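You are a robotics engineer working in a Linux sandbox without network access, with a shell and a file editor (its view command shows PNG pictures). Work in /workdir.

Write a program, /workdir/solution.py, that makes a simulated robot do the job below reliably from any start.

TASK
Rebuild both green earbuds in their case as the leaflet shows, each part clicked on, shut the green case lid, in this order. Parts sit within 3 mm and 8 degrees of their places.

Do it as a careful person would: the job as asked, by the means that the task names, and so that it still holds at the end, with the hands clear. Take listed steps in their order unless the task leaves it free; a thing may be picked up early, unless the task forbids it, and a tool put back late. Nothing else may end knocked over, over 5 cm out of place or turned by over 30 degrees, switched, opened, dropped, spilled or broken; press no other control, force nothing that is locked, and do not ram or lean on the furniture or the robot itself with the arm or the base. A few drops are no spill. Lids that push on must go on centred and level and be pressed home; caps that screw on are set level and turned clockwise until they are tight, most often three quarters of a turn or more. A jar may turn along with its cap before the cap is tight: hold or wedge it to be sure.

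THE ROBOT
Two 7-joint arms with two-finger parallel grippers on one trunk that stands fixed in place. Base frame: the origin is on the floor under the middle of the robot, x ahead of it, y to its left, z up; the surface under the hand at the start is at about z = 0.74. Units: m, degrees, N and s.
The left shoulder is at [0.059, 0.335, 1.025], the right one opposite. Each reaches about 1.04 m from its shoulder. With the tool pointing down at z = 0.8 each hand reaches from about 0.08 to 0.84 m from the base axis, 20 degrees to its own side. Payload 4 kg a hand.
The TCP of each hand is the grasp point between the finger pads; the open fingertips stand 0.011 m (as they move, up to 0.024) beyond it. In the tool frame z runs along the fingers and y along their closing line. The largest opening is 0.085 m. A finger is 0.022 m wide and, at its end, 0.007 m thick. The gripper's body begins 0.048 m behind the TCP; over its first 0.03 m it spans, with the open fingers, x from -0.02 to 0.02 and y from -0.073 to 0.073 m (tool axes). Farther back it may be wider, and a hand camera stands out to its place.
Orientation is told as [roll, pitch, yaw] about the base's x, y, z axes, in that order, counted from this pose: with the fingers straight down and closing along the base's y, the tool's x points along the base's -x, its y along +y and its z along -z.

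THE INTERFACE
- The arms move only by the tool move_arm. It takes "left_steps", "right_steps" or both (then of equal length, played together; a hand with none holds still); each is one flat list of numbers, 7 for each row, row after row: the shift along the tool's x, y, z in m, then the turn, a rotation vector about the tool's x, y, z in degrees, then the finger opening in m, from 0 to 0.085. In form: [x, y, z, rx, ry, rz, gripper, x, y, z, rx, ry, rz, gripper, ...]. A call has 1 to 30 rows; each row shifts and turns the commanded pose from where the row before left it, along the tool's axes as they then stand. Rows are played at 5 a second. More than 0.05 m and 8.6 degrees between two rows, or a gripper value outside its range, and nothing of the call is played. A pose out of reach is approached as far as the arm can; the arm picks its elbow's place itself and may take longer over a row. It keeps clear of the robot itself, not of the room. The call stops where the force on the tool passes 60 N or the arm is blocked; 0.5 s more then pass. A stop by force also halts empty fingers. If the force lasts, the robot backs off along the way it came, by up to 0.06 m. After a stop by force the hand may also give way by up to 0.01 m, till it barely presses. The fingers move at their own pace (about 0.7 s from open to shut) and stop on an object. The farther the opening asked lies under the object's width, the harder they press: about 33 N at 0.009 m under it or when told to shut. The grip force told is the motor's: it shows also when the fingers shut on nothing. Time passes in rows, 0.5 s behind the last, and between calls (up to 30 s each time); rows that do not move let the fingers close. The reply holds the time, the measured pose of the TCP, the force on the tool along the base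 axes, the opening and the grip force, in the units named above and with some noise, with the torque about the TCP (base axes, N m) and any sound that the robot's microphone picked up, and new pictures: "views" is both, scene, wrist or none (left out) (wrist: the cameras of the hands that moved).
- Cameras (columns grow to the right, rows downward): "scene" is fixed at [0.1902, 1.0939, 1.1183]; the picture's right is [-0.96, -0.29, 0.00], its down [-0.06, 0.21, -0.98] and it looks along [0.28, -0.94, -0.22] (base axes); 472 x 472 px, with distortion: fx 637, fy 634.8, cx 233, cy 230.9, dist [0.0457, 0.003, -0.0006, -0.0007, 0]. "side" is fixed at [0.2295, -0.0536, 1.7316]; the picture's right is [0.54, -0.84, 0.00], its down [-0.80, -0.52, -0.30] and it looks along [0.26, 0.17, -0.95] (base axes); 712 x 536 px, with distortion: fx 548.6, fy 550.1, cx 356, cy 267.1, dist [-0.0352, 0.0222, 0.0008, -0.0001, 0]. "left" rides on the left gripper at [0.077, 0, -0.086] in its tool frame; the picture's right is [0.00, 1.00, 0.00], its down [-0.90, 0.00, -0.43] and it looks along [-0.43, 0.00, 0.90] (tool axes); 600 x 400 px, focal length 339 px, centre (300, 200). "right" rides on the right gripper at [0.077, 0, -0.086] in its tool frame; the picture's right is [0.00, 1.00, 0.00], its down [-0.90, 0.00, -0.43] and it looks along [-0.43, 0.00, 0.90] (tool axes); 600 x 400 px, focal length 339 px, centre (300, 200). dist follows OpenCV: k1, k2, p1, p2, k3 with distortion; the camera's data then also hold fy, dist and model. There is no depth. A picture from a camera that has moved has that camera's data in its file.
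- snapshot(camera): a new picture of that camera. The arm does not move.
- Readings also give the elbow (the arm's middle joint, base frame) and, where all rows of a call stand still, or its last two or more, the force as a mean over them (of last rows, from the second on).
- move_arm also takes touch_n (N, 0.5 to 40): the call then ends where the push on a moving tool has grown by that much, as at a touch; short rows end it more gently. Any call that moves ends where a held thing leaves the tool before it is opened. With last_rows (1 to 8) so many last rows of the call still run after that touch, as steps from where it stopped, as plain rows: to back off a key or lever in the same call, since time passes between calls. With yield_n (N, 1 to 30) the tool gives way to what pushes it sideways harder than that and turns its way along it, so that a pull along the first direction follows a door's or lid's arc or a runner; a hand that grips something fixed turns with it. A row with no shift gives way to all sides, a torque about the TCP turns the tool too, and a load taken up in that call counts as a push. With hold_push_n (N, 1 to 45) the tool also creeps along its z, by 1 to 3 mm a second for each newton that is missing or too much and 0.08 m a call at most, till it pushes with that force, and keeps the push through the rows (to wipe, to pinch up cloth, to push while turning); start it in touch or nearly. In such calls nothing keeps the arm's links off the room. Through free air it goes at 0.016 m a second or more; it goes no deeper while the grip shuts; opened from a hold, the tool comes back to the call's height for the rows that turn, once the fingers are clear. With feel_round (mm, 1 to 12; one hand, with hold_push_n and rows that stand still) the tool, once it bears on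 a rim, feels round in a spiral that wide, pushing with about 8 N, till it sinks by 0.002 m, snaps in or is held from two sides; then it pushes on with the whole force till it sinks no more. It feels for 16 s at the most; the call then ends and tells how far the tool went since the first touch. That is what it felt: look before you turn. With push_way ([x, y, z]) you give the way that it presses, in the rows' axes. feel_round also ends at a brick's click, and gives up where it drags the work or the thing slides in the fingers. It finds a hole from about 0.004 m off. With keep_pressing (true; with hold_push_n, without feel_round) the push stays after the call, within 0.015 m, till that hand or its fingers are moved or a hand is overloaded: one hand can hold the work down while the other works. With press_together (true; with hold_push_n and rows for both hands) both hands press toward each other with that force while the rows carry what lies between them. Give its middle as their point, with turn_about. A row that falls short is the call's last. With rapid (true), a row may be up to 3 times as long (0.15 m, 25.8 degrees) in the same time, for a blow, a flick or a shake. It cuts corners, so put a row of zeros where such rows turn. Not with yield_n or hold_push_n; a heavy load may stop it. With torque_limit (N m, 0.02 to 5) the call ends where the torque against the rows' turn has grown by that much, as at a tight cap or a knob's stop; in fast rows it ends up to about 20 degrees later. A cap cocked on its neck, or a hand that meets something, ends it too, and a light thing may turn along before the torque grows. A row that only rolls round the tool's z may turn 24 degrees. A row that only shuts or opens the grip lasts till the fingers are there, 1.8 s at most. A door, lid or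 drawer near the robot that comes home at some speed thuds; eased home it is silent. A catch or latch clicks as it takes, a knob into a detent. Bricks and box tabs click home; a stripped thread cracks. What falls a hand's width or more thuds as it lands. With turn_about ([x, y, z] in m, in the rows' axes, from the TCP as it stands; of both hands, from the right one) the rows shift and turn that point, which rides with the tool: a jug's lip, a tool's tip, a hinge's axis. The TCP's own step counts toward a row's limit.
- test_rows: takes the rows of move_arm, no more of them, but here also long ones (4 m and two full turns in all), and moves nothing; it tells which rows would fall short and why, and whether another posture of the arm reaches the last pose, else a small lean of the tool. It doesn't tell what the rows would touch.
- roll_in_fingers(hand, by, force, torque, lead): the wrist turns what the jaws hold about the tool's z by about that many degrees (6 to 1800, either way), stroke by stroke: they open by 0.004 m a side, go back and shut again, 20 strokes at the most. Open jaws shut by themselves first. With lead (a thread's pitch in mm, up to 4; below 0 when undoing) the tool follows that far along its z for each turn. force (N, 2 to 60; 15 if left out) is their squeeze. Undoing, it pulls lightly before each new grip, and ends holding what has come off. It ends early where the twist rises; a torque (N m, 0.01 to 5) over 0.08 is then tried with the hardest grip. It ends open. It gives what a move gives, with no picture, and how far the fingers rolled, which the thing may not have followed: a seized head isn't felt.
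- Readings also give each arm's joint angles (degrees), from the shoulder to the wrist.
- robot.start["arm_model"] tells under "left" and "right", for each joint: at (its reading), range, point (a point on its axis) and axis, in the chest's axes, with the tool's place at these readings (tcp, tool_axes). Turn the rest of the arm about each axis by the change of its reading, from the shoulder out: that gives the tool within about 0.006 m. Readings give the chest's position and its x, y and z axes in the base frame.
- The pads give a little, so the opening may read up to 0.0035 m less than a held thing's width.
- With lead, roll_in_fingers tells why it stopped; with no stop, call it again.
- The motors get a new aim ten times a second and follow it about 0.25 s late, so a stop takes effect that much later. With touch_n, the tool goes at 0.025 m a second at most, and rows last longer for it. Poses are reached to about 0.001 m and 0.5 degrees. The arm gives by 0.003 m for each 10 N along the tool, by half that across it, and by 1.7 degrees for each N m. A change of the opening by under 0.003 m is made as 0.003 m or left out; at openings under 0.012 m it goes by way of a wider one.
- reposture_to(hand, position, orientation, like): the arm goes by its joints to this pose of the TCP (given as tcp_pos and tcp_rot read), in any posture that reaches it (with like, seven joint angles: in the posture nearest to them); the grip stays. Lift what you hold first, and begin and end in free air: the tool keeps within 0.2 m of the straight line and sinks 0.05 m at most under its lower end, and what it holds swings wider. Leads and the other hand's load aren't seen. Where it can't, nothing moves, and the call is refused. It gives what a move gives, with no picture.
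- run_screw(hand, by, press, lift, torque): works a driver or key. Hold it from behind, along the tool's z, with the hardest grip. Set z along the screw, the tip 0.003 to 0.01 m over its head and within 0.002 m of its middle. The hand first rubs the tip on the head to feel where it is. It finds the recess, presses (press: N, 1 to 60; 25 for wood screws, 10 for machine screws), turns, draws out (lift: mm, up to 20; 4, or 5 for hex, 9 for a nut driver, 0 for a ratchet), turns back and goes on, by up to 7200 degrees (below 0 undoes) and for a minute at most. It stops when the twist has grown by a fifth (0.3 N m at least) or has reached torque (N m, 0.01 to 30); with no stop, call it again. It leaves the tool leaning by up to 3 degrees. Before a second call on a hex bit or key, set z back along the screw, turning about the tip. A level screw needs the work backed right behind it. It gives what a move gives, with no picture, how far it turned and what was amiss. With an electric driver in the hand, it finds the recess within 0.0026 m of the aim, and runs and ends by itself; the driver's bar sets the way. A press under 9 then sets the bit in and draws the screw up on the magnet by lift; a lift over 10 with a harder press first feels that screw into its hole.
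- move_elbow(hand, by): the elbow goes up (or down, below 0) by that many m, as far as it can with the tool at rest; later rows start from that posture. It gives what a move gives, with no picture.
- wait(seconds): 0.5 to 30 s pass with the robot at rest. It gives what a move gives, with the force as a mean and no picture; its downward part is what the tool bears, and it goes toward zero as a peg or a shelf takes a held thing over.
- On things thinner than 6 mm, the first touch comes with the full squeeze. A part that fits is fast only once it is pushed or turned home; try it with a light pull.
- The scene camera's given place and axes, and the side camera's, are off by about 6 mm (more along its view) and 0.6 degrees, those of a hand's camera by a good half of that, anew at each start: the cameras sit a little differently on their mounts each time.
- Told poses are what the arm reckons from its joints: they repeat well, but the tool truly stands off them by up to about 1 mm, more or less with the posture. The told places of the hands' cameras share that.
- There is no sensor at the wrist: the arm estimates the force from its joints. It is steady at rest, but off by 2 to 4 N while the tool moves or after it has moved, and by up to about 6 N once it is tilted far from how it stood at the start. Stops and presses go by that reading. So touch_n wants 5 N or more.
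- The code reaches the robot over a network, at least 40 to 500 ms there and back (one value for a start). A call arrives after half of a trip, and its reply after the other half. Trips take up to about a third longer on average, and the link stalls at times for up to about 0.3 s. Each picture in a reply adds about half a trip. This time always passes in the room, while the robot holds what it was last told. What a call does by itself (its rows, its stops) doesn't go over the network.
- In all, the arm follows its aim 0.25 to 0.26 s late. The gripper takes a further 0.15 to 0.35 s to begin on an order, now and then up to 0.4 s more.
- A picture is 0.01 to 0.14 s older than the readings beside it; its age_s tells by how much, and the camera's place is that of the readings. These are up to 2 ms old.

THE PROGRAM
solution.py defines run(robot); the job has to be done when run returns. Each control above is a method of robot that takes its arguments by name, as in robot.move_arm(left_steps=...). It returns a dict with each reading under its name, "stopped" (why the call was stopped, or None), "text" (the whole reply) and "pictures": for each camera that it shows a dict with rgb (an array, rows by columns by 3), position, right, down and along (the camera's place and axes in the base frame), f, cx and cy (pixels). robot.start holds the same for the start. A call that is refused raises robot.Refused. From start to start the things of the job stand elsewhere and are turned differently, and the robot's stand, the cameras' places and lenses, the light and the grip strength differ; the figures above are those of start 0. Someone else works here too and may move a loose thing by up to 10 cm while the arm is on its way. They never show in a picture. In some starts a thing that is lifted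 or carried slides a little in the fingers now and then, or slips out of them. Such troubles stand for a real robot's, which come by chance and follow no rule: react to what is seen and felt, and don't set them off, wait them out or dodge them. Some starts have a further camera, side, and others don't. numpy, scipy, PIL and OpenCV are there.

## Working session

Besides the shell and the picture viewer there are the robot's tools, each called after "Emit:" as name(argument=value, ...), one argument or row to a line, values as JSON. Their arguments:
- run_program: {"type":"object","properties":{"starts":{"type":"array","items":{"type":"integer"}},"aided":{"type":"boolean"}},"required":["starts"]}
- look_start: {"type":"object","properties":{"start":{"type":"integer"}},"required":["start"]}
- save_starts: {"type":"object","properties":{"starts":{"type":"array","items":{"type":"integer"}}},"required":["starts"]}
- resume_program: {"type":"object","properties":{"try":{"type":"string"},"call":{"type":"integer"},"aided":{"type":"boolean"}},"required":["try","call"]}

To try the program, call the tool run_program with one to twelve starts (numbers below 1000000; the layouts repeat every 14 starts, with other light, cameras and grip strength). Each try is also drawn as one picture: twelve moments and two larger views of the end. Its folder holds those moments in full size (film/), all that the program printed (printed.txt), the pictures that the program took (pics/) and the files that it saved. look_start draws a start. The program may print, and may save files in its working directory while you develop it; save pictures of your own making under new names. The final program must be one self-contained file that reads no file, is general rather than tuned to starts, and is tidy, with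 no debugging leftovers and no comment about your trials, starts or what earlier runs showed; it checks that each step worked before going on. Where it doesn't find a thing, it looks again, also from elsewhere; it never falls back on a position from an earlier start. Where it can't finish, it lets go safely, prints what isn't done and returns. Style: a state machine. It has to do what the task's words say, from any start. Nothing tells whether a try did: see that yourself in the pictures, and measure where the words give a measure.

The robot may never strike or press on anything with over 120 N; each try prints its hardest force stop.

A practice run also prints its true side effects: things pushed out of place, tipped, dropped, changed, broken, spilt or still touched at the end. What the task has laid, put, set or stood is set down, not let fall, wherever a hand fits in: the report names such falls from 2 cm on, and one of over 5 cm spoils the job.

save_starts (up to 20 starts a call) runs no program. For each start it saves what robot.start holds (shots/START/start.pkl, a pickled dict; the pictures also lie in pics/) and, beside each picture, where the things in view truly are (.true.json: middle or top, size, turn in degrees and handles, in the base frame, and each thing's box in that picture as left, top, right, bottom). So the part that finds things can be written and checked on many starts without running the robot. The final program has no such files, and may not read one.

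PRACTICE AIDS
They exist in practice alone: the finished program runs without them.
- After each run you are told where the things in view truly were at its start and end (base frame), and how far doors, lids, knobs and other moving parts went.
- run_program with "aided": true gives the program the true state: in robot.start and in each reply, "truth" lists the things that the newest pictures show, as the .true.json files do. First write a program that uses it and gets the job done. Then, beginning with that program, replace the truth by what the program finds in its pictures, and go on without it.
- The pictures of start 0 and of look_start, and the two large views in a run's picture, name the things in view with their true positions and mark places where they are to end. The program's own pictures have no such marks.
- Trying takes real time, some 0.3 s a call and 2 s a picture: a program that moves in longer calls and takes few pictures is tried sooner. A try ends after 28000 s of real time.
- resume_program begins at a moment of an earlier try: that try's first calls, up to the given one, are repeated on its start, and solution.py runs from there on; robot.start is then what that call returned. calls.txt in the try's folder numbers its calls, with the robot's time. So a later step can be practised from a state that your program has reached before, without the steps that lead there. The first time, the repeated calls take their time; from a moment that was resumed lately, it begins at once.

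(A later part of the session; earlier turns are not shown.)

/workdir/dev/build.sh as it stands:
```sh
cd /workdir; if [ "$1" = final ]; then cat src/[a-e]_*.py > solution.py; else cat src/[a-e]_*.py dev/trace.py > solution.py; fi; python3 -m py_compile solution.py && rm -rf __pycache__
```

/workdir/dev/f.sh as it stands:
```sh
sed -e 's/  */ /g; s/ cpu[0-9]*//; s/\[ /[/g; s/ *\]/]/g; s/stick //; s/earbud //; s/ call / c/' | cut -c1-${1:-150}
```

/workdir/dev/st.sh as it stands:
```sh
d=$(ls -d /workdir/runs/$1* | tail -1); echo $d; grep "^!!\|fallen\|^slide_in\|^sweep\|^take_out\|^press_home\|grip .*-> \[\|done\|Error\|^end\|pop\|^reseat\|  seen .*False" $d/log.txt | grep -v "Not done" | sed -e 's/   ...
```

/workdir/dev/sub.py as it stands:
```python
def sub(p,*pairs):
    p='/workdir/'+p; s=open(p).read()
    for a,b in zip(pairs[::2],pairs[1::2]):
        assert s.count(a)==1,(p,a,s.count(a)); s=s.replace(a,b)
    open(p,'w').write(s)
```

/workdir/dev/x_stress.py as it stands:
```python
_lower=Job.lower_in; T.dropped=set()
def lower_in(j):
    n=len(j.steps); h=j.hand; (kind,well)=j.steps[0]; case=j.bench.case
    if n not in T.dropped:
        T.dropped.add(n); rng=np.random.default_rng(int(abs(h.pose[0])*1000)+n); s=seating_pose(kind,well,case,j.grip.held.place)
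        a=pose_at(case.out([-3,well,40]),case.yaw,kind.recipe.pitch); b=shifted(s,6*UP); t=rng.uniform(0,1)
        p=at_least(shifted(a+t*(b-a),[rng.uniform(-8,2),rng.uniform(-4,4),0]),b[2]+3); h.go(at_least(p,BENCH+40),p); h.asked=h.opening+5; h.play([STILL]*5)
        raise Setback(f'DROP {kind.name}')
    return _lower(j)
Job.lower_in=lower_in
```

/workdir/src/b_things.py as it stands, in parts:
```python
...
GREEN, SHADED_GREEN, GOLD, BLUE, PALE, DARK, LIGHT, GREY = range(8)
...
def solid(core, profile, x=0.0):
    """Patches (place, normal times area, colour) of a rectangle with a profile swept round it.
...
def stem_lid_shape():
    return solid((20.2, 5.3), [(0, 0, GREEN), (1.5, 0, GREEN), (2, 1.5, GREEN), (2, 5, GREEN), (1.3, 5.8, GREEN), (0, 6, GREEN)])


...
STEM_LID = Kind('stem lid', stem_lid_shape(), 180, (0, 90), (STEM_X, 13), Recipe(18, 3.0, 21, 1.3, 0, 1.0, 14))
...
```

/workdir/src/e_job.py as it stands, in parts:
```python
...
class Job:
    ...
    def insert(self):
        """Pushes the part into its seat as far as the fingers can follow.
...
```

```bash
cd /workdir && sh dev/build.sh; (cat dev/x_stress.py; echo "T.limit=4000; T.dropped={14,13,12,11,10,9}") >> solution.py; python3 -m py_compile solution.py && rm -rf __pycache__; cat src/c_see.py
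```

```text
# ---------------------------------------------------------------------------------------- seeing

FOCUS, CENTRE = 339.2, np.array([299.5, 199.5])
ALL_PIXELS = np.dstack(np.meshgrid(np.arange(600), np.arange(400)))
END_REACH = np.arange(-4.5, 4.5, 0.1)
MAT_COLOUR, BENCH_COLOUR = np.array([170.0, 77.0, 55.0]), np.array([70.0, 70.0, 70.0])


def grown(mask, radius):
    """The mask dilated by radius, or eroded if that is below 0."""
    disc = cv2.getStructuringElement(cv2.MORPH_ELLIPSE, (2 * abs(radius) + 1,) * 2)
    return (cv2.dilate if radius > 0 else cv2.erode)(mask.astype(np.uint8), disc) > 0


def blobs(mask, least):
    """The connected pieces of a mask with at least that many cells, largest first."""
    count, labels, stats, _ = cv2.connectedComponentsWithStats(mask.astype(np.uint8))
    order = sorted(range(1, count), key=lambda i: -stats[i, cv2.CC_STAT_AREA])
    return [labels == i for i in order if stats[i, cv2.CC_STAT_AREA] >= least]


def sampled(image, pixels):
    return cv2.remap(image, pixels.astype(np.float32), None, cv2.INTER_LINEAR)


def to_pixels(seen):
    return CENTRE + FOCUS * seen[..., :2] / np.maximum(seen[..., 2:], 5.0)


def coverage(rgb, core):
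    """The share of each pixel that the colour of the core covers, against what lies round it."""
    def mean_over(mask):
        weight = cv2.GaussianBlur(mask.astype(np.float32), (0, 0), 2.0)
        return cv2.GaussianBlur(rgb * mask[..., None], (0, 0), 2.0) / (weight[..., None] + 1e-9)

    inner, outer = grown(core, -1), grown(core, 1)
    own = mean_over(inner + np.float32(0.05) * core)
    other = mean_over(~grown(core, 2) + np.float32(0.02) * ~core)
    share = np.sum((rgb - other) * (own - other), 2) / (np.sum((own - other) ** 2, 2) + 1)
    return np.where(grown(core, -2), 1, np.clip(share, 0, 1) * grown(outer, 1))


class Shot:
    """A picture of a hand's camera, with the place that it was taken from."""

    def __init__(self, hand, picture=None):
        picture = picture or hand.picture()
        self.rgb = picture['rgb'].astype(np.float32)
        axes = picture_axes(picture) @ hand.told_lens_axes.T
        self.tool = Frame(hand.tcp + TIP * axes[:, 2], axes)
        self.lens = Frame(self.tool.out(hand.lens_place), axes @ hand.lens_axes)
        self.opening = hand.opening
        self.hidden = np.zeros(self.rgb.shape[:2], bool)
        for side in (-1, 1):
            inner, back = self.opening / 2, drawn_back(self.opening)
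            for half, outer, near, far in ((PAD_HALF, PAD_THICK, 0, 38), (15, 34, 33, 60), (21, 34, 48, 85)):
                corners = product((-half, half), (side * inner, side * (inner + outer)), (-back - near, -back - far))
                self.hidden |= self.outline(self.tool.out(list(corners)))
        self.hidden = grown(self.hidden, 1)

    def pixels(self, points):
        return to_pixels(self.lens.into(points))

    def outline(self, points):
        mask = np.zeros(self.rgb.shape[:2], np.uint8)
        hull = cv2.convexHull(np.round(16 * self.pixels(points)).astype(np.int32))
        return cv2.fillConvexPoly(mask, hull, 1, shift=4) > 0

    def ground(self, pixels, height):
        rays = np.concatenate([(pixels - CENTRE) / FOCUS, np.ones_like(pixels[..., :1])], -1) @ self.lens.axes.T
        return self.lens.place + rays * (height - self.lens.place[2]) / np.minimum(rays[..., 2:], -0.05)

    def shows(self, points):
        return sampled((~self.hidden).astype(np.float32), self.pixels(points)[None])[0] > 0.99

    def sort_colours(self, bench, gloss=True):
        """Evens out light and colour cast against the mat and the bench, then tells the colours apart.

        With gloss, pale spots amid green count as its highlights.
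        """
        off_mat = (np.abs(bench.mat.into(self.ground(ALL_PIXELS, MAT_TOP))[..., :2]) - MAT_SIZE / 2).max(2)
        ratio = self.rgb / np.where(off_mat[..., None] < 0, MAT_COLOUR, BENCH_COLOUR)
        plain = ~self.hidden & (np.abs(np.log(ratio + 1e-3)).max(2) < 0.4) & (off_mat < 200)
        gain = np.median(ratio[plain], 0) if plain.sum() > 500 else np.ones(3)
        glare = np.clip((self.rgb.max(2, keepdims=True) - 235) / 20, 0, 1)
        self.even = (self.rgb / (gain + glare * (gain.mean() - gain))).astype(np.float32)
        red, green, blue = cv2.split(cv2.GaussianBlur(self.even, (0, 0), 0.6))
        greenness = (green - red) / (green + red + 20)
        yellowness = green - blue - 0.25 * (red - green)
        is_green = (greenness > 0.05) & (yellowness > 5)
        is_green |= gloss & grown(grown(is_green, 6), -6) & (green > 150) & (greenness > -0.05)
        is_gold = (yellowness > 20) & ~grown(is_green, 2)
        is_blue = (yellowness < -16) & (green < 150)
        coloured = is_green | is_gold | is_blue
        is_grey = (greenness > -0.12) & ~coloured
        is_pale = is_grey & (green > 112) & ~grown(is_green, 1)
        is_dark = is_grey & (green <= 112)
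        is_blue |= (green < 70) & (blue > 0.6 * red + 4) & (off_mat < -2)
        self.cores = [is_green, is_green, is_gold, is_blue, is_pale, is_dark, is_gold | is_grey & (green > 80), is_grey]

        lid = grown(self.outline(bench.case.out(LID)), 2)
        shapes = [bench.case.out(np.vstack([CASE_RING, CASE_RING - 6 * UP]))]
        case = grown(sum(map(self.outline, shapes + [part.frame.out(part.kind.hull) for part in bench.built])), 2)
        prints = grown(sum(self.outline(bench.mat.out(points)) for points in PRINTS), 2) & ~coloured
        self.blind = [self.hidden | lid | unsure for unsure in (case, case, False, False, prints, prints, prints, prints)]
        floor = np.where(is_grey | coloured | is_blue, is_dark & (off_mat > -3), off_mat < 5)
        self.things = ~(floor | self.hidden | lid | case | prints)
        self.bounds = [np.multiply.outer([-1, 1], np.ones(self.hidden.shape, np.float32))] * len(self.cores)
        return self

    def compare(self, earlier):
        """Lets only what is new since an earlier picture count. Green on green shows by catching more light."""
        def blurred(image, width):
            return cv2.GaussianBlur(image, (0, 0), width)

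        new, old = (np.log(blurred(shot.even, 0.7) + 15) for shot in (self, earlier))
        pixels = earlier.pixels(self.ground(ALL_PIXELS, RIM_TOP))
        old = cv2.remap(old, pixels.astype(np.float32), None, cv2.INTER_CUBIC, borderMode=cv2.BORDER_REPLICATE)
        green = self.cores[GREEN] & earlier.cores[GREEN]
        rise = new - old - np.median((new - old)[green], 0)
        blur = 0.6 * np.hypot(*np.gradient(old, axis=(0, 1)))
        rise = np.sign(rise) * np.maximum(np.abs(rise) - blurred(blur, 0.7), 0)
        lit = rise[..., 1] - 0.8 * np.minimum(blurred(rise[..., 1], 5.0), 0)
        tint = np.ptp(blurred(rise, 0.8), axis=2)
        lit = np.minimum(np.maximum(lit / 0.05 - 0.5, tint / 0.1 - 1), 1)
        changed = np.clip(np.abs(rise).max(2) / 0.04 - 1, -1, 1)
        least = self.bounds[0][0]
        self.bounds = [np.array([np.minimum(tint / 0.11 - 1, 0.2), changed])] * len(self.cores)
        self.bounds[GREEN], self.bounds[SHADED_GREEN] = np.array([least, lit]), np.array([least, np.clip(lit, 0, 0.5)])
        self.blind[GREEN] = self.blind[SHADED_GREEN] = self.hidden
        return self

    def evidence(self, point):
        """For each colour, from -1 to 1, how well the pixels round the point show it; 0 where they cannot tell."""
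        half = int(FOCUS * 48 / np.linalg.norm(point - self.lens.place))
        corner = np.clip(self.pixels(point) - half, 0, np.array(self.hidden.shape[::-1]) - 8).astype(int)
        window = np.s_[corner[1]:corner[1] + 2 * half, corner[0]:corner[0] + 2 * half]
        layers = [np.clip(2 * coverage(self.even[window], core[window]) - 1, least[window], most[window]) * ~blind[window]
                  for core, (least, most), blind in zip(self.cores, self.bounds, self.blind)]
        layers = [cv2.GaussianBlur(layer.astype(np.float32), (0, 0), 0.7) for layer in layers]
        return Evidence(self.lens, corner - 1, np.pad(layers, ((0, 0), (1, 1), (1, 1))))

    def sort_things(self):
        """Splits what is not floor into blobs that may be parts, large things, and scraps of either at an edge."""
        edge = grown(np.pad(self.hidden[1:-1, 1:-1], 1, constant_values=True), 2)
        small, large, cut = [], np.zeros_like(edge), np.zeros_like(edge)
        for blob in blobs(grown(grown(self.things, 1), -1), 20):
            if np.ptp(self.ground(np.argwhere(blob)[:, ::-1], MAT_TOP), axis=0).max() > 85:
                large |= blob
            elif (blob & edge).any():
                cut |= blob
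            else:
                small.append(blob)
        return small, large, cut


Evidence = namedtuple('Evidence', 'lens corner layers')
Part = namedtuple('Part', 'kind frame score match studied', defaults=[False])


def strongest_edges(rgb, pixels, normals, reach):
    """Where, and how strongly, the colour changes most along each normal."""
    steps = np.arange(-reach - 1, reach + 1.01, 0.25)
    lines = pixels[:, None] + steps[:, None] * normals[:, None]
    along = normals[:, None, ::-1] * [-1, 1]
    profile = sum(sampled(rgb, lines + k * along) for k in (-1, 0, 1)) / 3
    change = gaussian_filter1d(np.linalg.norm(profile[:, 8:] - profile[:, :-8], axis=2), 1.5, axis=1)
    steps, rows = steps[4:-4], np.arange(len(pixels))
    peak = np.argmax(change * np.exp(-(steps / reach) ** 2 / 2), 1)
    for _ in range(4):
        peak = np.clip(peak, 1, len(steps) - 2)
        before, best, after = (change[rows, peak + k] for k in (-1, 0, 1))
        found = steps[peak] + 0.25 * np.clip((before - after) / np.minimum(2 * (before - 2 * best + after), -1e-6), -1, 1)
        peak = peak + np.argmax([before, best, after], 0) - 1
    return pixels + found[:, None] * normals, best


def fit_edges(shots, drawn, values, reaches, trust):
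    """Finds the values at which the edges drawn(shot, values) lie on those of the pictures.

    An edge is a pair of pixels close together. Also gives the share of the edges that were found.
    """
    start = values
    for reach in reaches:
        targets = []
        for shot in shots:
            pixels, onward = drawn(shot, values)
            normals = unit(onward - pixels)[:, ::-1] * [1, -1]
            found, strength = strongest_edges(shot.rgb, pixels, normals, reach)
            targets.append((shot, found, normals * np.clip(strength / 40, 0, 1)[:, None]))

        def misses(trial):
            return np.concatenate([np.sum((drawn(shot, trial)[0] - found) * normals, 1)
                                   for shot, found, normals in targets] + [(trial - start) * trust])

        values = least_squares(misses, values, loss='cauchy', f_scale=reach / 6).x
    weights = np.concatenate([np.linalg.norm(normals, axis=1) for _, _, normals in targets])
    return values, np.mean((np.abs(misses(values)[:len(weights)]) < 0.7 * weights) & (weights > 0.25))


def finger_edges(opening):
    """Points on the outline of the finger pads, and points just beside them, in the tool's frame."""
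    inner, outer, tip = opening / 2 + 0.09, opening / 2 + 6.59, -4.03 - drawn_back(opening)
    top, half = tip - 33.95, 11.04
    lines = [((half, inner + 1.5, tip), (half, outer, tip), 5), ((half, outer, tip), (half, outer + 0.12, top), 14),
             ((-11, inner, tip - 2), (-11, inner, top), 14), ((half, inner + 2, top), (half, outer, top), 4)]
    shares = [np.linspace(0.12, 0.88, count)[:, None] for _, _, count in lines]
    return [np.vstack([(np.add(a, (share + ahead) * np.subtract(b, a))) * [1, side, 1]
                       for (a, b, _), share in zip(lines, shares) for side in (-1, 1)]) for ahead in (0, 0.01)]


def fit_lens(hand, shots):
    """Corrects the camera's mount until the fingers show where they are."""
    def mount(values):
        return Frame(hand.lens_place + values[3:], hand.lens_axes @ spin('xyz', values[:3]))

    def drawn(shot, values):
        return [to_pixels(mount(values).into(points)) for points in finger_edges(shot.opening)]

    shifts = np.array(list(product(np.arange(-6, 6.1, 0.75), np.arange(-6, 6.1, 0.75), np.arange(-15, 15.1, 1.5))))
    lined_up = 0
    for shot in shots:
        redness = cv2.GaussianBlur(np.clip(shot.rgb[..., 0] - shot.rgb[..., 1], 20, 50), (0, 0), 2.0)
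        seen = mount(np.zeros(6)).into(finger_edges(shot.opening)[0])
        lined_up += sampled(np.hypot(*np.gradient(redness)), to_pixels(seen - shifts[:, None])).sum(1)
    start = np.r_[0, 0, 0, hand.lens_axes @ shifts[np.argmax(lined_up)]]
    values, share = fit_edges(shots, drawn, start, (5, 4, 3, 2, 2), np.repeat([0.5, 0.03], 3))
    return mount(values), share


def fit_outline(shots, ring, guess, reaches, keep):
    """The frame on the bench in which the kept points of a ring lie on edges of the pictures."""
    ends = ring, ring + 0.02 * (np.roll(ring, -1, 0) - np.roll(ring, 1, 0))
    kept = {shot: keep & shot.shows(guess.out(ring)) for shot in shots}

    def drawn(shot, values):
        return [shot.pixels(on_bench(*values).out(points[kept[shot]])) for points in ends]

    shots = [shot for shot in shots if kept[shot].sum() > 8]
    if not shots:
        return guess, 0.0
    values, share = fit_edges(shots, drawn, np.array([*guess.place[:2], guess.yaw]), reaches, 0.02)
    return on_bench(*values), share


def red_patch(shot):
    """The outline on the bench of the largest red patch of a picture, if there is one."""
    red, green, blue = cv2.split(cv2.GaussianBlur(shot.rgb, (0, 0), 1.0))
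    for patch in blobs((red > 1.6 * green + 5) & (red > 1.6 * blue) & (green < 2.2 * blue), 2500):
        return shot.ground(np.argwhere(patch)[::7, ::-1], MAT_TOP)[:, :2].astype(np.float32)


def agreement(kind, places, turns, views, skip=1):
    """The area, in square mm a view, that speaks for each pose less that which speaks against it; and their sum."""
    score, area = 0.0, 0.0
    points, normals = kind.points[::skip], skip * kind.normals[::skip]
    skyward = np.clip(2.5 * turns[:, 2].astype(np.float32) @ unit(normals).T - 0.75, 0, 1)
    weights = np.where(kind.metal[::skip], skyward, np.float32(1))
    colours = kind.colours[::skip] + ((kind.colours[::skip] == GREEN) & (skyward < 0.3))
    for lens, corner, layers in views:
        axes = np.swapaxes(lens.axes.T @ turns, 1, 2).astype(np.float32)
        seen = points @ axes + lens.into(places).astype(np.float32)[:, None]
        eyes = np.einsum('kij,ki->kj', turns, unit(lens.place - places)).astype(np.float32)
        facing = weights * np.maximum(eyes @ normals.T, 0)
        pixels = np.clip(to_pixels(seen) - corner, 0, np.array(layers.shape[:0:-1]) - 1)
        pixels[..., 1] += colours * layers.shape[1]
        shown = facing * sampled(layers.reshape(-1, layers.shape[2]), pixels)
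        score, area = score + shown.sum(1), area + np.abs(shown).sum(1)
    return score / len(views), area / len(views)


def climb(kind, views, poses, start, steps):
    """Betters the values that poses(values) turns into places and turns, until the pictures agree best."""
    probes = np.vstack([np.zeros(len(start)), np.diag(steps), -np.diag(steps)])

    def cost(scaled):
        places, turns, penalty = poses(start + scaled * steps + probes)
        costs = penalty - agreement(kind, places, turns, views)[0]
        return float(costs[0]), (costs[1:len(start) + 1] - costs[len(start) + 1:]).astype(float) / 2

    best = minimize(cost, np.zeros(len(start)), jac=True, method='L-BFGS-B',
                    options={'maxfun': 40, 'ftol': 1e-4, 'gtol': 0.01, 'maxls': 5})
    places, turns, _ = poses((start + best.x * steps)[None])
    score, area = agreement(kind, places, turns, views)
    return Part(kind, Frame(places[0], turns[0]), -best.fun, score[0] / max(area[0], 15.0))


def lowest(kind, turns):
    return (turns[:, 2] @ kind.hull.T).min(1)


def fit_lying(kind, views, middles, floor, tilt=0.0):
    """The best pose, starting from these middles, for a part that lies on the floor, rolled over by tilt."""
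    def poses(values):
        turns = spin('z', values[:, 2:]) @ spin('x', tilt)
        places = np.c_[values[:, :2] - (turns @ kind.middle)[:, :2], floor - lowest(kind, turns)]
        return places, turns, 0.0

    period = kind.symmetry if tilt in (0, 180) else 360
    trials = np.array([(*middle[:2], yaw) for middle in middles for yaw in np.arange(0, max(period, 1), 20.0)])
    start = trials[np.argmax(agreement(kind, *poses(trials)[:2], views[:2], skip=7)[0])]
    return climb(kind, views, poses, start, np.array([0.25, 0.25, 1.5]))


def fit_free(part, views, floor, roll=0.0):
    """The best pose near that of the part, however it leans."""
    kind, middle = part.kind, part.frame.out(part.kind.middle)
    axes = part.frame.axes @ spin('x', roll)
    middle[2] = max(middle[2], floor - lowest(kind, axes[None])[0] + (axes @ kind.middle)[2])

    def poses(values):
        turns = axes @ Rotation.from_rotvec(values[:, 3:], degrees=True).as_matrix()
        places = values[:, :3] - turns @ kind.middle
        sunk = np.maximum(floor - 0.3 - places[:, 2] - lowest(kind, turns), 0)
        lean = np.degrees(np.arccos(np.clip(turns[:, 2] @ part.frame.axes[2], -1, 1)))
        return places, turns, 10 * sunk ** 2 + 0.002 * abs(part.score) * np.hypot(lean, 2)

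    steps = np.array([0.25, 0.25, 0.35, *np.degrees(0.7 / np.hypot(np.roll(kind.size, 1), np.roll(kind.size, 2)))])
    return climb(kind, views, poses, np.r_[middle, 0, 0, 0], steps)


def fit_shifted(part, views):
    """The part shifted over the floor as fits best."""
    def poses(values):
        return part.frame.place + values @ np.eye(2, 3), np.tile(part.frame.axes, (len(values), 1, 1)), 0.0

    return climb(part.kind, views, poses, np.zeros(2), np.full(2, 0.25))


def end_lines(kind, frame, lens):
    """Two short lines along a part, outward through the ends of its outline as seen from the lens."""
    rows = to_pixels(lens.into(frame.out(kind.hull)))[:, 1]
    ends = kind.hull[[rows.argmin(), rows.argmax()]] * [1, 0, 1]
    return frame.out(ends[:, None] + np.sign(ends[:, None] * [1, 0, 0]) * END_REACH[:, None])


def slide_in_fingers(shot, kind, held):
    """How far toward the camera's far side each end of a held part shows, against the red of the mat."""
    lines = end_lines(kind, shot.tool.carrying(held), shot.lens)
    redness = cv2.blur(shot.even[..., 0] - shot.even[..., 1], (5, 1))
    rises = gaussian_filter1d(sampled(redness, shot.pixels(lines)), 4, axis=1, order=1)
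    return np.where(rises.max(1) > 1.5, END_REACH[rises.argmax(1)] * [-1, 1], np.inf)


def likeliest(fits, known=()):
    """The best fit, with a handicap for lying the wrong way up and for being a third of its kind."""
    def likelihood(fit):
        spare = sum(part.kind is fit.kind for part in known) >= len(WELLS)
        return fit.score - abs(fit.score) * (0.1 * (fit.frame.tilt > 45) + 0.3 * spare)

    return max(fits, key=likelihood)


def middle_of(part):
    return part.frame.out(part.kind.middle)


def around(point, reach):
    ticks = np.arange(-reach, reach + 1, 2.5)
    return point + np.array(list(product(ticks, ticks, (0,))))


def turned_over(part, axis):
    axes = part.frame.axes @ spin(axis, 180)
    return part._replace(frame=Frame(middle_of(part) - axes @ part.kind.middle, axes))


def right_side_up(part, shots):
    """A flat green shell has the same outline either way up; only its hollow side shows shadows."""
    kind = part.kind
    if kind not in (BODY, STEM_LID) or part.frame.tilt > 20:
        return part
    top = part.frame.out(kind.points[unit(kind.normals)[:, 2] > 0.9] * [1, 0.8, 1])
    tones = [np.log(sampled(shot.rgb, shot.pixels(top)[None])[0, :, 1] + 5) for shot in shots]
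    hollow = np.ptp(np.percentile(tones, [8, 92], axis=1), axis=0).mean() > 0.25
    return part if hollow == (kind is BODY) else turned_over(part, 'x')


def lying_fits(mark, views, middles, floor):
    return [fit_lying(kind, views, middles, floor, roll) for kind in LEAFLET_ORDER if kind.mark == mark for roll in kind.rolls]


def identify(shot, blob, shots, bench):
    """The part that explains a blob best, in the pictures that show its place."""
    seen = shot.ground(np.argwhere(blob)[:, ::-1], MAT_TOP + 1)
    point = seen.mean(0)
    near = sorted(shots, key=lambda other: (other is not shot, np.linalg.norm(other.lens.place - point)))
    views = [other.evidence(point) for other in near if other.shows(point[None])[0]][:3]
    middles = 3.0 * np.unique(np.round(seen[:, :2] / 3.0), axis=0)
    for mark in (GREEN, BLUE, LIGHT):
        if shot.cores[mark][blob].mean() > 0.2:
            return likeliest(lying_fits(mark, views, middles, bench.floor(point)), bench.built)


def find_parts(shots, bench):
    """All loose parts that the pictures show, the surest first."""
    spots = [(shot, blob, shot.ground(np.argwhere(blob).mean(0)[::-1], MAT_TOP))
             for shot in shots for blob in shot.sort_things()[0]]
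    parts = []
    for shot, blob, point in sorted(spots, key=lambda spot: np.linalg.norm(spot[0].lens.place - spot[2])):
        pixel_area = (np.linalg.norm(shot.lens.place - point) / FOCUS) ** 2
        while bench.clutter.under(point, 7) < BENCH + 18 and shot.shows(point[None])[0]:
            explained = sum((shot.outline(part.frame.out(part.kind.hull)) for part in parts), np.zeros(blob.shape))
            rest = blobs(blob & ~grown(explained, 3), 25 / pixel_area)
            part = rest and identify(shot, rest[0], shots, bench)
            if (not part or part.match < (-0.2 if part.kind is BOARD else 0.18) or abs(part.score) < 1
                    or any(np.linalg.norm(middle_of(part) - middle_of(other)) < 5 for other in parts)):
                break
            parts.append(part)
    return sorted(parts, key=lambda part: sum(np.linalg.norm(middle_of(part) - blank) < 30 for blank in bench.blanks) - part.match)


def examine(part, shots, bench):
    """The part as close pictures show it, and whether it stands upright by itself on an even floor.

    The top of a part on its side is taken to point the way it was last known to.
    """
    point = middle_of(part)
    views, floor = [shot.evidence(point) for shot in shots], bench.floor(point)
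    fits = lying_fits(part.kind.mark, views, around(point, 2.5), floor)
    fits += [fit_lying(part.kind, views, around(point, 12.5), floor, roll) for roll in part.kind.rolls]
    lying = likeliest(fits, [other for other in bench.loose + bench.built if other is not part])
    if np.all(np.abs(bench.relief(without=part).under(lying.frame.out(lying.kind.points), 1) - floor) < 0.1):
        on_its_side = abs(lying.frame.tilt - 90) < 1 and lying.kind is not EAR_TIP
        if on_its_side and lying.frame.axes[:, 2] @ part.frame.axes[:, 2] < 0:
            return turned_over(lying, 'y'), False
        lying = right_side_up(lying, shots)
        return lying, lying.frame.tilt < 1
    fits = [likeliest(fit for fit in fits if fit.kind is lying.kind and abs(fit.frame.tilt - roll) < 1) for roll in lying.kind.rolls]
    floor = min(bench.floor(corner) for corner in lying.frame.out(lying.kind.hull))
    leaning = [fit_free(fit, views, floor) for fit in fits] + [fit_free(fits[0], views, floor, roll) for roll in (-45, 45)]
    return likeliest(leaning), False


def find_fallen(kind, shots, case, relief, chance):
    """The pose of a part that has come to lie in or by the case, from pictures compared with earlier ones.

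    Poses are drawn by lot, then again and again more closely round the best ones.
    """
    count = 20000
    views = [shot.evidence(case.out([-8, 0, 15])) for shot in shots]
    grid = case.out(list(product(range(-48, 36, 2), range(-44, 45, 2), range(6, 34, 3))))
    seen = [sampled(layers[kind.mark], to_pixels(lens.into(grid))[None] - corner)[0] for lens, corner, layers in views]
    odds = np.maximum(np.mean(seen, 0), 0.01).astype(float) ** 3
    middles = chance.choice(grid, count, p=odds / odds.sum()) + chance.normal(0, 1, (count, 3)) * [kind.size[0] / 5, 3, 1]
    angles = np.c_[chance.choice(kind.rolls + (0, 0), count), np.zeros(count), case.yaw + chance.uniform(-180, 180, count)]
    angles[::2, 2] = case.yaw + chance.normal(0, 8, count // 2) * (1 + 30 * kind.round)
    scatter = np.r_[1, 1, 1, np.degrees(2 / np.hypot(np.roll(kind.size, 1), np.roll(kind.size, 2)))]
    values = np.c_[middles, angles + chance.normal(0, 2, (count, 3)) * scatter[3:]]

    def frames(values):
        turns = spin('xyz', values[..., 3:])
        return Frame(values[..., :3] - turns @ kind.middle, turns)

    def rated(values, skip):
        places, turns = frames(values)
        points = kind.points[::23] @ np.swapaxes(turns, 1, 2) + places[:, None]
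        afloat = np.maximum((points[..., 2] - relief.under(points, 1)).min(1), 0)
        sunk = np.maximum(relief.under(points, 0) - points[..., 2], 0).mean(1)
        shown = agreement(kind, places, turns, views, skip)[0]
        return shown - 0.2 * np.abs(shown) * np.minimum(1 - turns[:, 2, 2], 0.5) - 3 * afloat ** 2 - 30 * sunk

    for width, kept in ((2.0, 400), (1.4, 200), (1.0, 100), (0.7, 50), (0.5, 25), (0.3, 25), (0, 1)):
        scores = np.concatenate([rated(batch, 7 if width > 1 else 3) for batch in np.split(values, len(values) // 500)])
        best = values[np.argsort(-scores)[:kept]]
        values = np.repeat(best, 20, 0) + chance.normal(0, width, (20 * kept, 6)) * scatter
    return Part(kind, frames(best[0]), scores.max(), 1.0)


class Relief:
    """Heights over a grid of square millimetres."""
    SHAPE = (850, 1150)

    def __init__(self, corner, heights):
        self.corner, self.widened = corner, {0: heights.astype(np.float32)}

    def cells(self, points):
        cells = (points[..., :2] - self.corner).astype(int)
        return np.clip(cells[..., 0], 0, self.SHAPE[0] - 1), np.clip(cells[..., 1], 0, self.SHAPE[1] - 1)

    def plus(self, *clouds):
        heights = self.widened[0].copy()
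        for points in clouds:
            np.maximum.at(heights, self.cells(points), points[:, 2].astype(np.float32))
        return Relief(self.corner, heights)

    def under(self, points, margin):
        """The greatest height within the margin round each point."""
        if margin not in self.widened:
            disc = np.hypot(*np.mgrid[-margin:margin + 1, -margin:margin + 1]) < margin + 0.5
            self.widened[margin] = cv2.dilate(self.widened[0], disc.astype(np.uint8))
        return self.widened[margin][self.cells(points)]


class Bench:
    """What is known of the mat, the case, the parts and whatever else is in the way."""

    def __init__(self, mat):
        self.mat, self.case = mat, Frame(mat.out(CASE_ON_MAT), mat.axes)
        self.clutter = Relief(mat.place[:2] - (420, 650), np.full(Relief.SHAPE, BENCH))
        self.loose, self.built = [], []
        self.blanks = []    # places where a close look found no part
        self.mat_points = np.vstack([plate(MAT_SIZE, 0, 0, MAT_TOP - BENCH), fixture_points()])
        self.case_points = case_points()

    def floor(self, point):
        return MAT_TOP if np.all(np.abs(self.mat.into(point)[:2]) < MAT_SIZE / 2) else BENCH

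    def is_in_case(self, part):
        return np.all(np.abs(self.case.into(part.frame.out(part.kind.hull))[:, :2]) < CASE_SIZE / 2 - 3, 1).any()

    def relief(self, without=None):
        parts = [part.frame.out(part.kind.points) for part in self.loose + self.built if part is not without]
        return self.clutter.plus(self.mat.out(self.mat_points), self.case.out(self.case_points), *parts)

    def map_clutter(self, shots):
        """Guesses heights for all that is not seen to be open floor.

        Thin things lie low, a bright sheet may lean up steeply, other wide things rise at once.
        """
        places = np.dstack([*(np.indices(Relief.SHAPE) + self.clutter.corner[:, None, None]), np.full(Relief.SHAPE, BENCH)])
        nearest, seen = np.full(Relief.SHAPE, np.inf), np.zeros((*Relief.SHAPE, 3), np.float32)
        for shot in shots:
            _, large, cut = shot.sort_things()
            layers = sampled(np.dstack([~(shot.hidden | cut), ~large, shot.even.min(2) > 95]).astype(np.float32), shot.pixels(places))
            distance = np.where(layers[..., 0] > 0.99, np.linalg.norm(places - shot.lens.place, axis=2), np.inf)
            seen[distance < nearest] = layers[distance < nearest]
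            nearest = np.minimum(nearest, distance)
        on_mat = self.mat.into(places)[..., :2]
        free = (seen[..., 1] > 0.5) & (np.abs(on_mat) < MAT_SIZE / 2 + 275).all(2)
        free &= grown(blobs(grown(free, -15), 0)[0], 21)
        wide = grown(grown(~free, -12), 15) & ~free
        sheet = grown(grown(grown(seen[..., 2] > 0.5, 2), -10), 30) | (on_mat[..., 0] < -MAT_SIZE[0] / 2)
        depth = cv2.distanceTransform(wide.astype(np.uint8), cv2.DIST_L2, 5)
        self.clutter = Relief(self.clutter.corner, BENCH + ~free * np.minimum(9 + 42 * (wide & ~sheet) + 1.8 * depth, 170))
```

Emit:
run_program(
  starts=[123],
  aided=true,
)

```text
start 123: the program ran to its end; ended at 1737 s after 1274 calls; force stops 0; side effects: none; picture: runs/063_start123/film.png
truly, at the start (base frame, m): earbud body middle [0.445, 0.135, 0.745], turned -36.0 degrees; earbud body middle [0.666, -0.088, 0.742], turned -85.0 degrees; stick battery middle [0.597, 0.094, 0.746], turned -54.0 degrees; stem board middle [0.522, 0.059, 0.745], turned -94.0 degrees; stem lid middle [0.57, 0.044, 0.749], turned -95.0 degrees; earbud speaker middle [0.483, -0.097, 0.747], turned -98.0 degrees; earbud dome middle [0.448, -0.149, 0.749], turned 17.0 degrees; soft ear tip middle [0.463, 0.22, 0.744], turned 115.0 degrees; stick battery middle [0.521, -0.082, 0.746], turned -91.0 degrees; stem board middle [0.528, -0.148, 0.749], turned -81.0 degrees; stem lid middle [0.572, -0.124, 0.747], turned -69.0 degrees; earbud speaker middle [0.666, -0.197, 0.743], turned 35.0 degrees; earbud dome middle [0.378, -0.172, 0.747], turned -53.0 degrees; soft ear tip middle [0.485, 0.072, 0.748], turned -163.0 degrees; green case lid middle [0.611, -0.02, 0.777], turned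 to 106.0 degrees (shut 0.0, open 106.0); purple wide plug middle [0.531, -0.368, 0.744], turned -90.0 degrees
truly, at the end (base frame, m): earbud body middle [0.56, -0.006, 0.751], turned -180.0 degrees; earbud body middle [0.559, -0.034, 0.751], turned -180.0 degrees; stick battery middle [0.569, -0.034, 0.753], turned 0.0 degrees; stem board middle [0.569, -0.034, 0.756], turned 178.0 degrees; stem lid middle [0.567, -0.019, 0.752], turned -178.0 degrees; earbud speaker middle [0.483, -0.097, 0.747], turned -98.0 degrees; earbud dome middle [0.448, -0.149, 0.749], turned 17.0 degrees; soft ear tip middle [0.463, 0.22, 0.744], turned 115.0 degrees; stick battery middle [0.569, -0.006, 0.753], turned -180.0 degrees; stem board middle [0.569, -0.006, 0.756], turned 0.0 degrees; stem lid middle [0.569, -0.034, 0.756], turned 180.0 degrees; earbud speaker middle [0.666, -0.197, 0.743], turned 35.0 degrees; earbud dome middle [0.378, -0.172, 0.747], turned -53.0 degrees; soft ear tip middle [0.485, 0.072, 0.748], turned -163.0 degrees; green case lid middle [0.612, -0.019, 0.777], turned to 106.0 degrees (shut 0.0, open 106.0); purple lead middle [0.42, -0.394, 0.742]
truly, parts that move: green case lid turns from 0 (shut) to 106 (open) degrees: 106 at the start, 105.3 to 106 on the way, 106 at the end
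insert: DROP stem lid
insert: DROP stem lid
No stem lid is in sight.
No stem lid is in sight.
No stem lid is in sight.
No stem lid is in sight.
Not done: the stem lid of the left earbud.
Not done: the speaker of the left earbud.
Not done: the speaker of the right earbud.
Not done: the dome of the left earbud.
Not done: the dome of the right earbud.
Not done: the ear tip of the left earbud.
Not done: the ear tip of the right earbud.
Not done: shutting the lid.
```

```bash
cd /workdir && sh dev/st.sh 063 2>&1 | sh dev/f.sh 200 | tail -60; cat dev/d2.py; cat dev/d3.py; cat dev/crop.py
```

```text
/workdir/runs/063_start123
 seen body [-112 154 5] y144 t6 s456 m08 False 3 |[-112 154 5] y-36 T9
 grip left [-98 145 4] y158 p0 o26 floor None > y0 p0
press_home l body c161
 done |[2 13 11] y180 T0
press_home r body c232
 done |[1 -13 11] y180 T0
 grip right [-29 -62 6] y-1 p-12 o28 floor None > y-90 p-12
press_home r battery c342
 done |[12 13 13] y180 T0
press_home r battery c421
 done |[12 -13 13] y0 T0
 seen board [-29 -128 8] y99 t22 s64 m06 False 3 |[-29 -128 9] y-81 T21
 grip right [-28 -134 6] y-81 p-12 o13 floor 744 > y0 p0
 done |[12 13 16] y0 T0
 done |[12 -12 16] y179 T0
 grip right [15 -103 5] y-158 p0 o32 floor 744 > y-90 p0
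!! insert: DROP lid
 fallen lid [-8 -0 19] y123 t114 s40 |[-8 -0 17] y-54 T180
 grip right [-2 3 18] y-147 p0 o32 floor None > y-90 p62
 seen lid [-58 -14 7] y0 t180 s196 m03 False 3 |[-59 -14 7] y1 T180
 grip right [-55 -14 15] y-180 p62 o17 floor 744 > y0 p-44
 seen lid [-42 9 10] y-0 t4 s188 m09 False 3 |[-41 9 9] y180 T168
 grip right [-42 9 8] y-0 p-12 o17 floor None > y0 p0
 seen lid [-57 10 7] y-2 t180 s189 m01 False 3 |[-58 9 7] y180 T180
 grip right [-54 10 15] y-182 p62 o17 floor 744 > y0 p-44
 done |[11 -14 16] y180 T0
 seen lid [12 64 9] y86 t2 s195 m08 False 3 |[12 63 9] y-95 T0
 grip right [11 64 5] y-4 p0 o32 floor None > y-90 p0
!! insert: DROP lid
 fallen lid [10 3 13] y174 t114 s22 |[9 0 12] y-178 T180
!! No lid is in sight
!! No lid is in sight
!! No lid is in sight
!! No lid is in sight
end c1274 70s 221
from d1 import *
import rep
SRC=[(r,None) for r in RUNS]+[('054_start2',(0,1,2,5)),('054_start15',None)]+[('057_start7',(2,3,4,5,6,7))]+[(r,None) for r in sys.argv[3:]]
def alld():
    for r,idx in SRC:
        keep,fits,u,H=open_run(r)
        for n,(tag,o,truth) in enumerate([f for f in fits if f[0]=='drop']):
            if idx is None or n in idx: yield r,n,o,u,truth
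def one(i):
    r,n,o,u,truth=D[i]; kind,b,a,bench=u(o); bench.loose=[]
    if sys.argv[2]=='g' and kind.mark!=GREEN or sys.argv[2]=='n' and kind.mark==GREEN or sys.argv[2]=='b' and kind is not BODY: return None
    for s in a+b: s.sort_colours(bench,s in b or kind.mark==GREEN)
    out=[]
    for par in PARS:
        rep.PAR=par; t0=time.time()
        p=find_fallen(kind,[s.compare(o) for s,o in zip(a,b)],bench.case,bench.relief(),np.random.default_rng(0)); m=middle_of(p); t=true_of(truth,kind,m)
        if t is None: out.append(f'{i} none s{p.score:.0f} '); continue
        c=1000*np.array(t['centre']); e=m-c
        dy=0 if kind.round else wrap(p.frame.yaw-t['yaw']-180,kind.symmetry)
        bad=np.hypot(*e[:2])>1.8 or abs(e[2])>2 or abs(dy)>5 or abs(p.frame.tilt-t['tilt'])>15
        if len(PARS)==1: out.append(f"{i:2} {r[1:3]}.{n} {kind.name[-5:]:5} {bench.case.into(c).round()} T{t['tilt']:<3} err{e.round(1)} t{p.frame.tilt:.0f} dy{dy:.0f} s{p.score:.0f} {time.time()-t0:.0f}s{' BAD'*int(bad)}\n")
        else: out.append(f"{i}{kind.name[-4]}:{p.score:.0f}"+(f"({np.hypot(*e[:2]):.0f},{e[2]:.0f},t{p.frame.tilt-t['tilt']:.0f},y{dy:.0f}) " if bad else ' '))
    return out
if __name__=='__main__':
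    from concurrent.futures import ProcessPoolExecutor as Pool
    D=list(alld()); PARS=eval(sys.argv[1])
    res=[r for r in Pool(2).map(one,range(len(D))) if r]
    for k,par in enumerate(PARS): print(par); print(''.join(r[k] for r in res))
from d1 import *
rows=[]
for r in sys.argv[1].split(','):
  keep,fits,u,H=open_run(r)
  for i,(tag,o,truth) in enumerate([f for f in fits if f[0]=='drop']):
    if i not in eval(sys.argv[2]): continue
    kind,b,a,bench=u(o)
    bench.loose=[]
    for s in a+b: s.sort_colours(bench,s in b or kind.mark==GREEN)
    row=[]; a=[s.compare(o) for s,o in zip(a,b)]; p=find_fallen(kind,a,bench.case,bench.relief(),np.random.default_rng(0)); t=true_of(truth,kind,middle_of(p))
    print(kind.name,bench.case.into(middle_of(p)),p.frame.yaw,p.frame.tilt,p.score,t and (bench.case.into(1000*np.array(t['centre'])),t['yaw'],t['tilt']))
    for v in (1,0,2)[:len(a)]:
        c=a[v].pixels(bench.case.out([-5,0,13.])); h=int(FOCUS*45/np.linalg.norm(a[v].lens.place-bench.case.place))
        cut=lambda im:cv2.resize(cv2.getRectSubPix(np.clip(im,0,255).astype(np.uint8),(2*h,2*h),tuple(map(float,c))),(200,200),interpolation=cv2.INTER_CUBIC)[...,::-1].copy()
        e=cut(np.dstack([128+127*a[v].bounds[kind.mark][int(kind.mark==GREEN)]]*3)); 
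        for q in (a[v].pixels(p.frame.out(kind.hull))-c)*100/h+100: cv2.circle(e,tuple(map(int,q)),0,(0,0,255))
        row+=[cut(a[v].even),e]
    rows.append(np.hstack(row+[row[0]*0]*(6-len(row))))
cv2.imwrite('/workdir/v/a.png',np.vstack(rows))
"""crop.py RUN n[:x0,y0,w,h] ... -> v/a.png (pictures by the trace's numbers)"""
import sys,glob,cv2,numpy as np
d='/workdir/runs/'+sys.argv[1]
fs=[f for f in sorted(glob.glob(d+'/pics/*.png'),key=lambda f:int(f.split('/')[-1].split('_')[0])) if not f.split('/')[-1].startswith('000')]
import re; m=re.search(r'pics (\d+)',open(d+'/log.txt').read()[-60:]); fs=fs[-int(m[1]):] if m else fs
ims=[]; box=None
for a in sys.argv[2:]:
    n,*b=a.split(':')
    if b: box=[int(v) for v in b[0].split(',')] if b[0] else None
    im=cv2.imread(fs[int(n)-1])
    if box: x,y,w,h=box; im=cv2.resize(im[y:y+h,x:x+w],(400,int(400*h/w)),interpolation=cv2.INTER_CUBIC)
    cv2.putText(im,n,(4,14),0,0.5,(0,255,255),1); ims.append(im)
W=max(i.shape[1] for i in ims); H=max(i.shape[0] for i in ims); per=1200//W
ims=[cv2.copyMakeBorder(i,0,H-i.shape[0],0,W-i.shape[1],0) for i in ims]
per=min(per,len(ims)); ims+=[ims[0]*0]*(-len(ims)%per)
cv2.imwrite('/workdir/v/a.png',np.vstack([np.hstack(ims[i:i+per]) for i in range(0,len(ims),per)]))
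```

```bash
cd /workdir/dev && cat d1.py | head -30; python3 d3.py 063_start123 "[0,1]"
```

```text
from rep import *
def drops(runs):
    for r in runs:
        keep,fits,u,H=open_run(r)
        for tag,o,truth in fits:
            if tag=='drop':
                kind,b,a,bench=u(o)
                for s in a+b: s.sort_colours(bench)
                yield r,kind,b,a,bench,truth
RUNS=['051_start4','052_start15','053_start2']
def warp(a,b):
    rows,cols=np.indices(a.hidden.shape); return sampled(b.even,b.pixels(a.ground(np.dstack([cols,rows]),RIM_TOP)))
if __name__=='__main__':
    rows=[]
    for i,(r,kind,b,a,bench,truth) in enumerate(drops(RUNS)):
        if i>3: break
        row=[]
        for v in (1,0):
            c=a[v].pixels(bench.case.out([0,0,13.])); h=int(FOCUS*42/np.linalg.norm(a[v].lens.place-bench.case.place))
            cut=lambda im:cv2.resize(cv2.getRectSubPix(np.clip(im,0,255).astype(np.uint8),(2*h,2*h),tuple(map(float,c))),(200,200),interpolation=cv2.INTER_CUBIC)[...,::-1]
            d=cv2.GaussianBlur(a[v].even-warp(a[v],b[v]),(0,0),0.6)
            row+=[cut(a[v].even),cut(128+2.5*d)][:1+(v==1)] if 0 else [cut(a[v].even),cut(128+2.5*d)][v==0:]
        rows.append(np.hstack(row))
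    rows+=[rows[0]*0]*(len(rows)%2)
    cv2.imwrite('/workdir/v/a.png',np.vstack([np.hstack(rows[i:i+2]) for i in range(0,len(rows),2)]))
stem lid [-11.    -1.34  20.13] 135.8418213099602 113.64744847590634 39.50678713019371 (array([-9.51, -0.58, 17.  ]), -54.0, 180)
stem lid [ 9.33  2.28 13.66] 172.89590753191456 114.44854375702691 22.463117969273817 (array([ 8.73,  0.37, 12.  ]), -178.0, 180)
```

View /workdir/v/a.png

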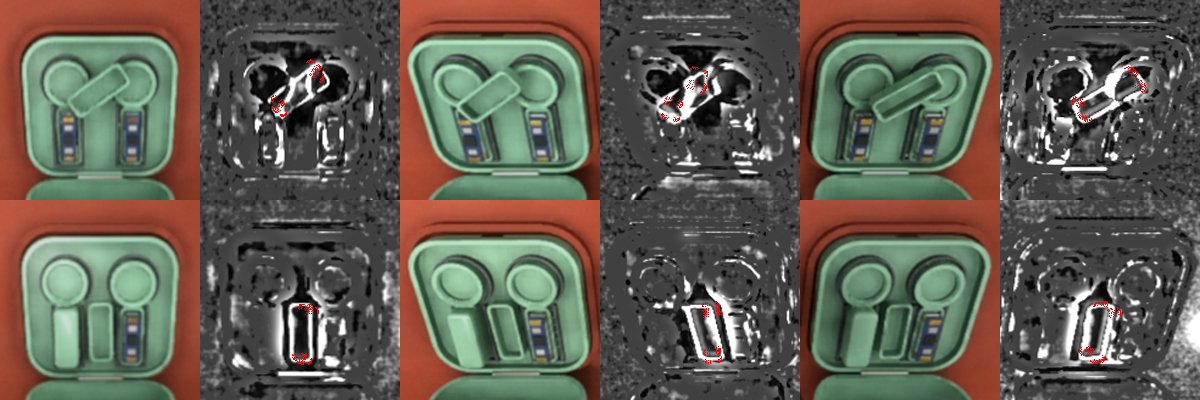

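```bash
cd /workdir && cp -r src /tmp/src_063 && cd dev && python3 d2.py "[0]" g 063_start123 > /tmp/before.txt; cd .. && python3 - <<'E'
import sys; sys.path.insert(0,'dev')
from sub import sub
sub('src/b_things.py',"""    return solid((20.2, 5.3), [(0, 0, GREEN), (1.5, 0, GREEN), (2, 1.5, GREEN), (2, 5, GREEN), (1.3, 5.8, GREEN), (0, 6, GREEN)])""",
"""    return solid((20.2, 5.3), [(0, 0, SHADED_GREEN), (0.6, 0, GREEN), (1.5, 0, GREEN), (2, 1.5, GREEN), (2, 5, GREEN),
                               (1.3, 5.8, GREEN), (0, 6, GREEN)])""")
sub('src/c_see.py',"chance.choice(kind.rolls + (0, 0), count)","chance.choice(kind.rolls + (0, 180 * (kind is STEM_LID)), count)")
E
sh dev/build.sh; cd dev; python3 d2.py "[0]" g 063_start123 > /tmp/after.txt; grep -h " lid " /tmp/before.txt; echo; grep -h " lid " /tmp/after.txt; grep -c BAD /tmp/before.txt /tmp/after.txt; grep none /tmp/after.txt | cut -c1-200; cat resume.py; head -20 rep.py
```

```text
 2 51.2 m lid [-3. 17. 19.] T4   err[-0.1 -0.1 -1.9] t24 dy-1 s132 2s BAD
 4 52.0 m lid [  5. -46.   7.] T0   err[0.5 0.1 0.3] t13 dy-1 s93 2s
 6 52.2 m lid [ -4. -13.  17.] T13  err[-0.3  0.1  1.1] t10 dy-1 s171 2s
32 63.0 m lid [-10.  -1.  17.] T180 err[-1.5 -0.8  3.1] t114 dy10 s40 2s BAD
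33 63.1 m lid [ 9.  0. 12.] T180 err[0.6 1.9 1.7] t114 dy-9 s22 2s BAD

 2 51.2 m lid [-3. 17. 19.] T4   err[ 0.5 -0.5 -0.7] t17 dy1 s132 2s
 4 52.0 m lid [  5. -46.   7.] T0   err[0.3 0.1 0.2] t12 dy-0 s92 2s
 6 52.2 m lid [ -4. -13.  17.] T13  err[-0.1 -0.2  0.9] t9 dy0 s170 2s
32 63.0 m lid [-10.  -1.  17.] T180 err[-0.4  0.7  1.1] t161 dy-3 s53 2s BAD
33 63.1 m lid [ 9.  0. 12.] T180 err[-0.3 -0.1  1.3] t169 dy1 s56 2s
/tmp/before.txt:6
/tmp/after.txt:4
"""resume.py RUN CALL [state] [extra.py]: builds solution.py that goes on from the state begun at that call"""
import sys,glob,pickle,base64,os
d='/workdir/runs/'+sys.argv[1]; keep,_=pickle.load(open(d+'/states.pkl','rb'))
c,name,snap=[k for k in keep if k[0]==int(sys.argv[2])][-1]
os.system('sh /workdir/dev/build.sh'); name=sys.argv[3] if len(sys.argv)>3 else name
open('/workdir/solution.py','a').write(f"\nRESUME={base64.b64encode(pickle.dumps((name,snap)))!r}\n"+(open(sys.argv[4]).read() if len(sys.argv)>4 else ''))
print(d.split('/')[-1],c,name)
"""offline replay of a run's fits"""
import sys,os,glob,pickle,time
os.environ['OMP_NUM_THREADS']=os.environ['OPENBLAS_NUM_THREADS']='1'
for f in sorted(glob.glob('/workdir/src/[a-e]_*.py')): exec(compile(open(f).read(),f,'exec'))
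s=open('/workdir/dev/trace.py').read(); exec(s[s.index('def unplain'):s.index('RESUME=None')]); exec(s[s.index('SHORT='):s.index('class T:')])
cv2.setNumThreads(1); np.set_printoptions(suppress=True,linewidth=200,precision=2)
class FH(Hand):
    def __init__(s,side): s.side=side; s.sign=1 if side=='left' else -1; s.shoulder=SHOULDER*[1,s.sign,1]
def open_run(name):
    d='/workdir/runs/'+name; keep,fits=pickle.load(open(d+'/states.pkl','rb')); H=[FH('left'),FH('right')]
    for h,a in zip(H,keep[-1][2][1]): h.__dict__.update(a)
    fs=[f for f in sorted(glob.glob(d+'/pics/*.png'),key=lambda f:int(f.split('/')[-1].split('_')[0])) if not f.split('/')[-1].startswith('000') and f.endswith(('left.png','right.png'))]
    import re; m=re.search(r'pics (\d+)',open(d+'/log.txt').read()[-60:]); fs=fs[-int(m[1]):] if m else fs[name=='051_start4':]
    def shot(n,tool,lens,opening):
        h=FH('left'); h.told_lens_axes=h.lens_axes=np.eye(3); h.tcp=tool.place-TIP*tool.axes[:,2]; h.lens_place,h.lens_axes=tool.seeing(lens); h.opening=opening
        s=Shot(h,dict(rgb=cv2.imread(fs[n-1])[...,::-1],right=tool.axes[:,0],down=tool.axes[:,1],along=tool.axes[:,2])); s.n=n; return s
    return keep,fits,lambda o:unplain(o,H,shot),H
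def true_of(truth,kind,point):
    c=[t for t in truth or [] if SHORT.get(t['name']) is kind]
    return min(c,key=lambda t:np.linalg.norm(1000*np.array(t['centre'])-point)) if c else None
```

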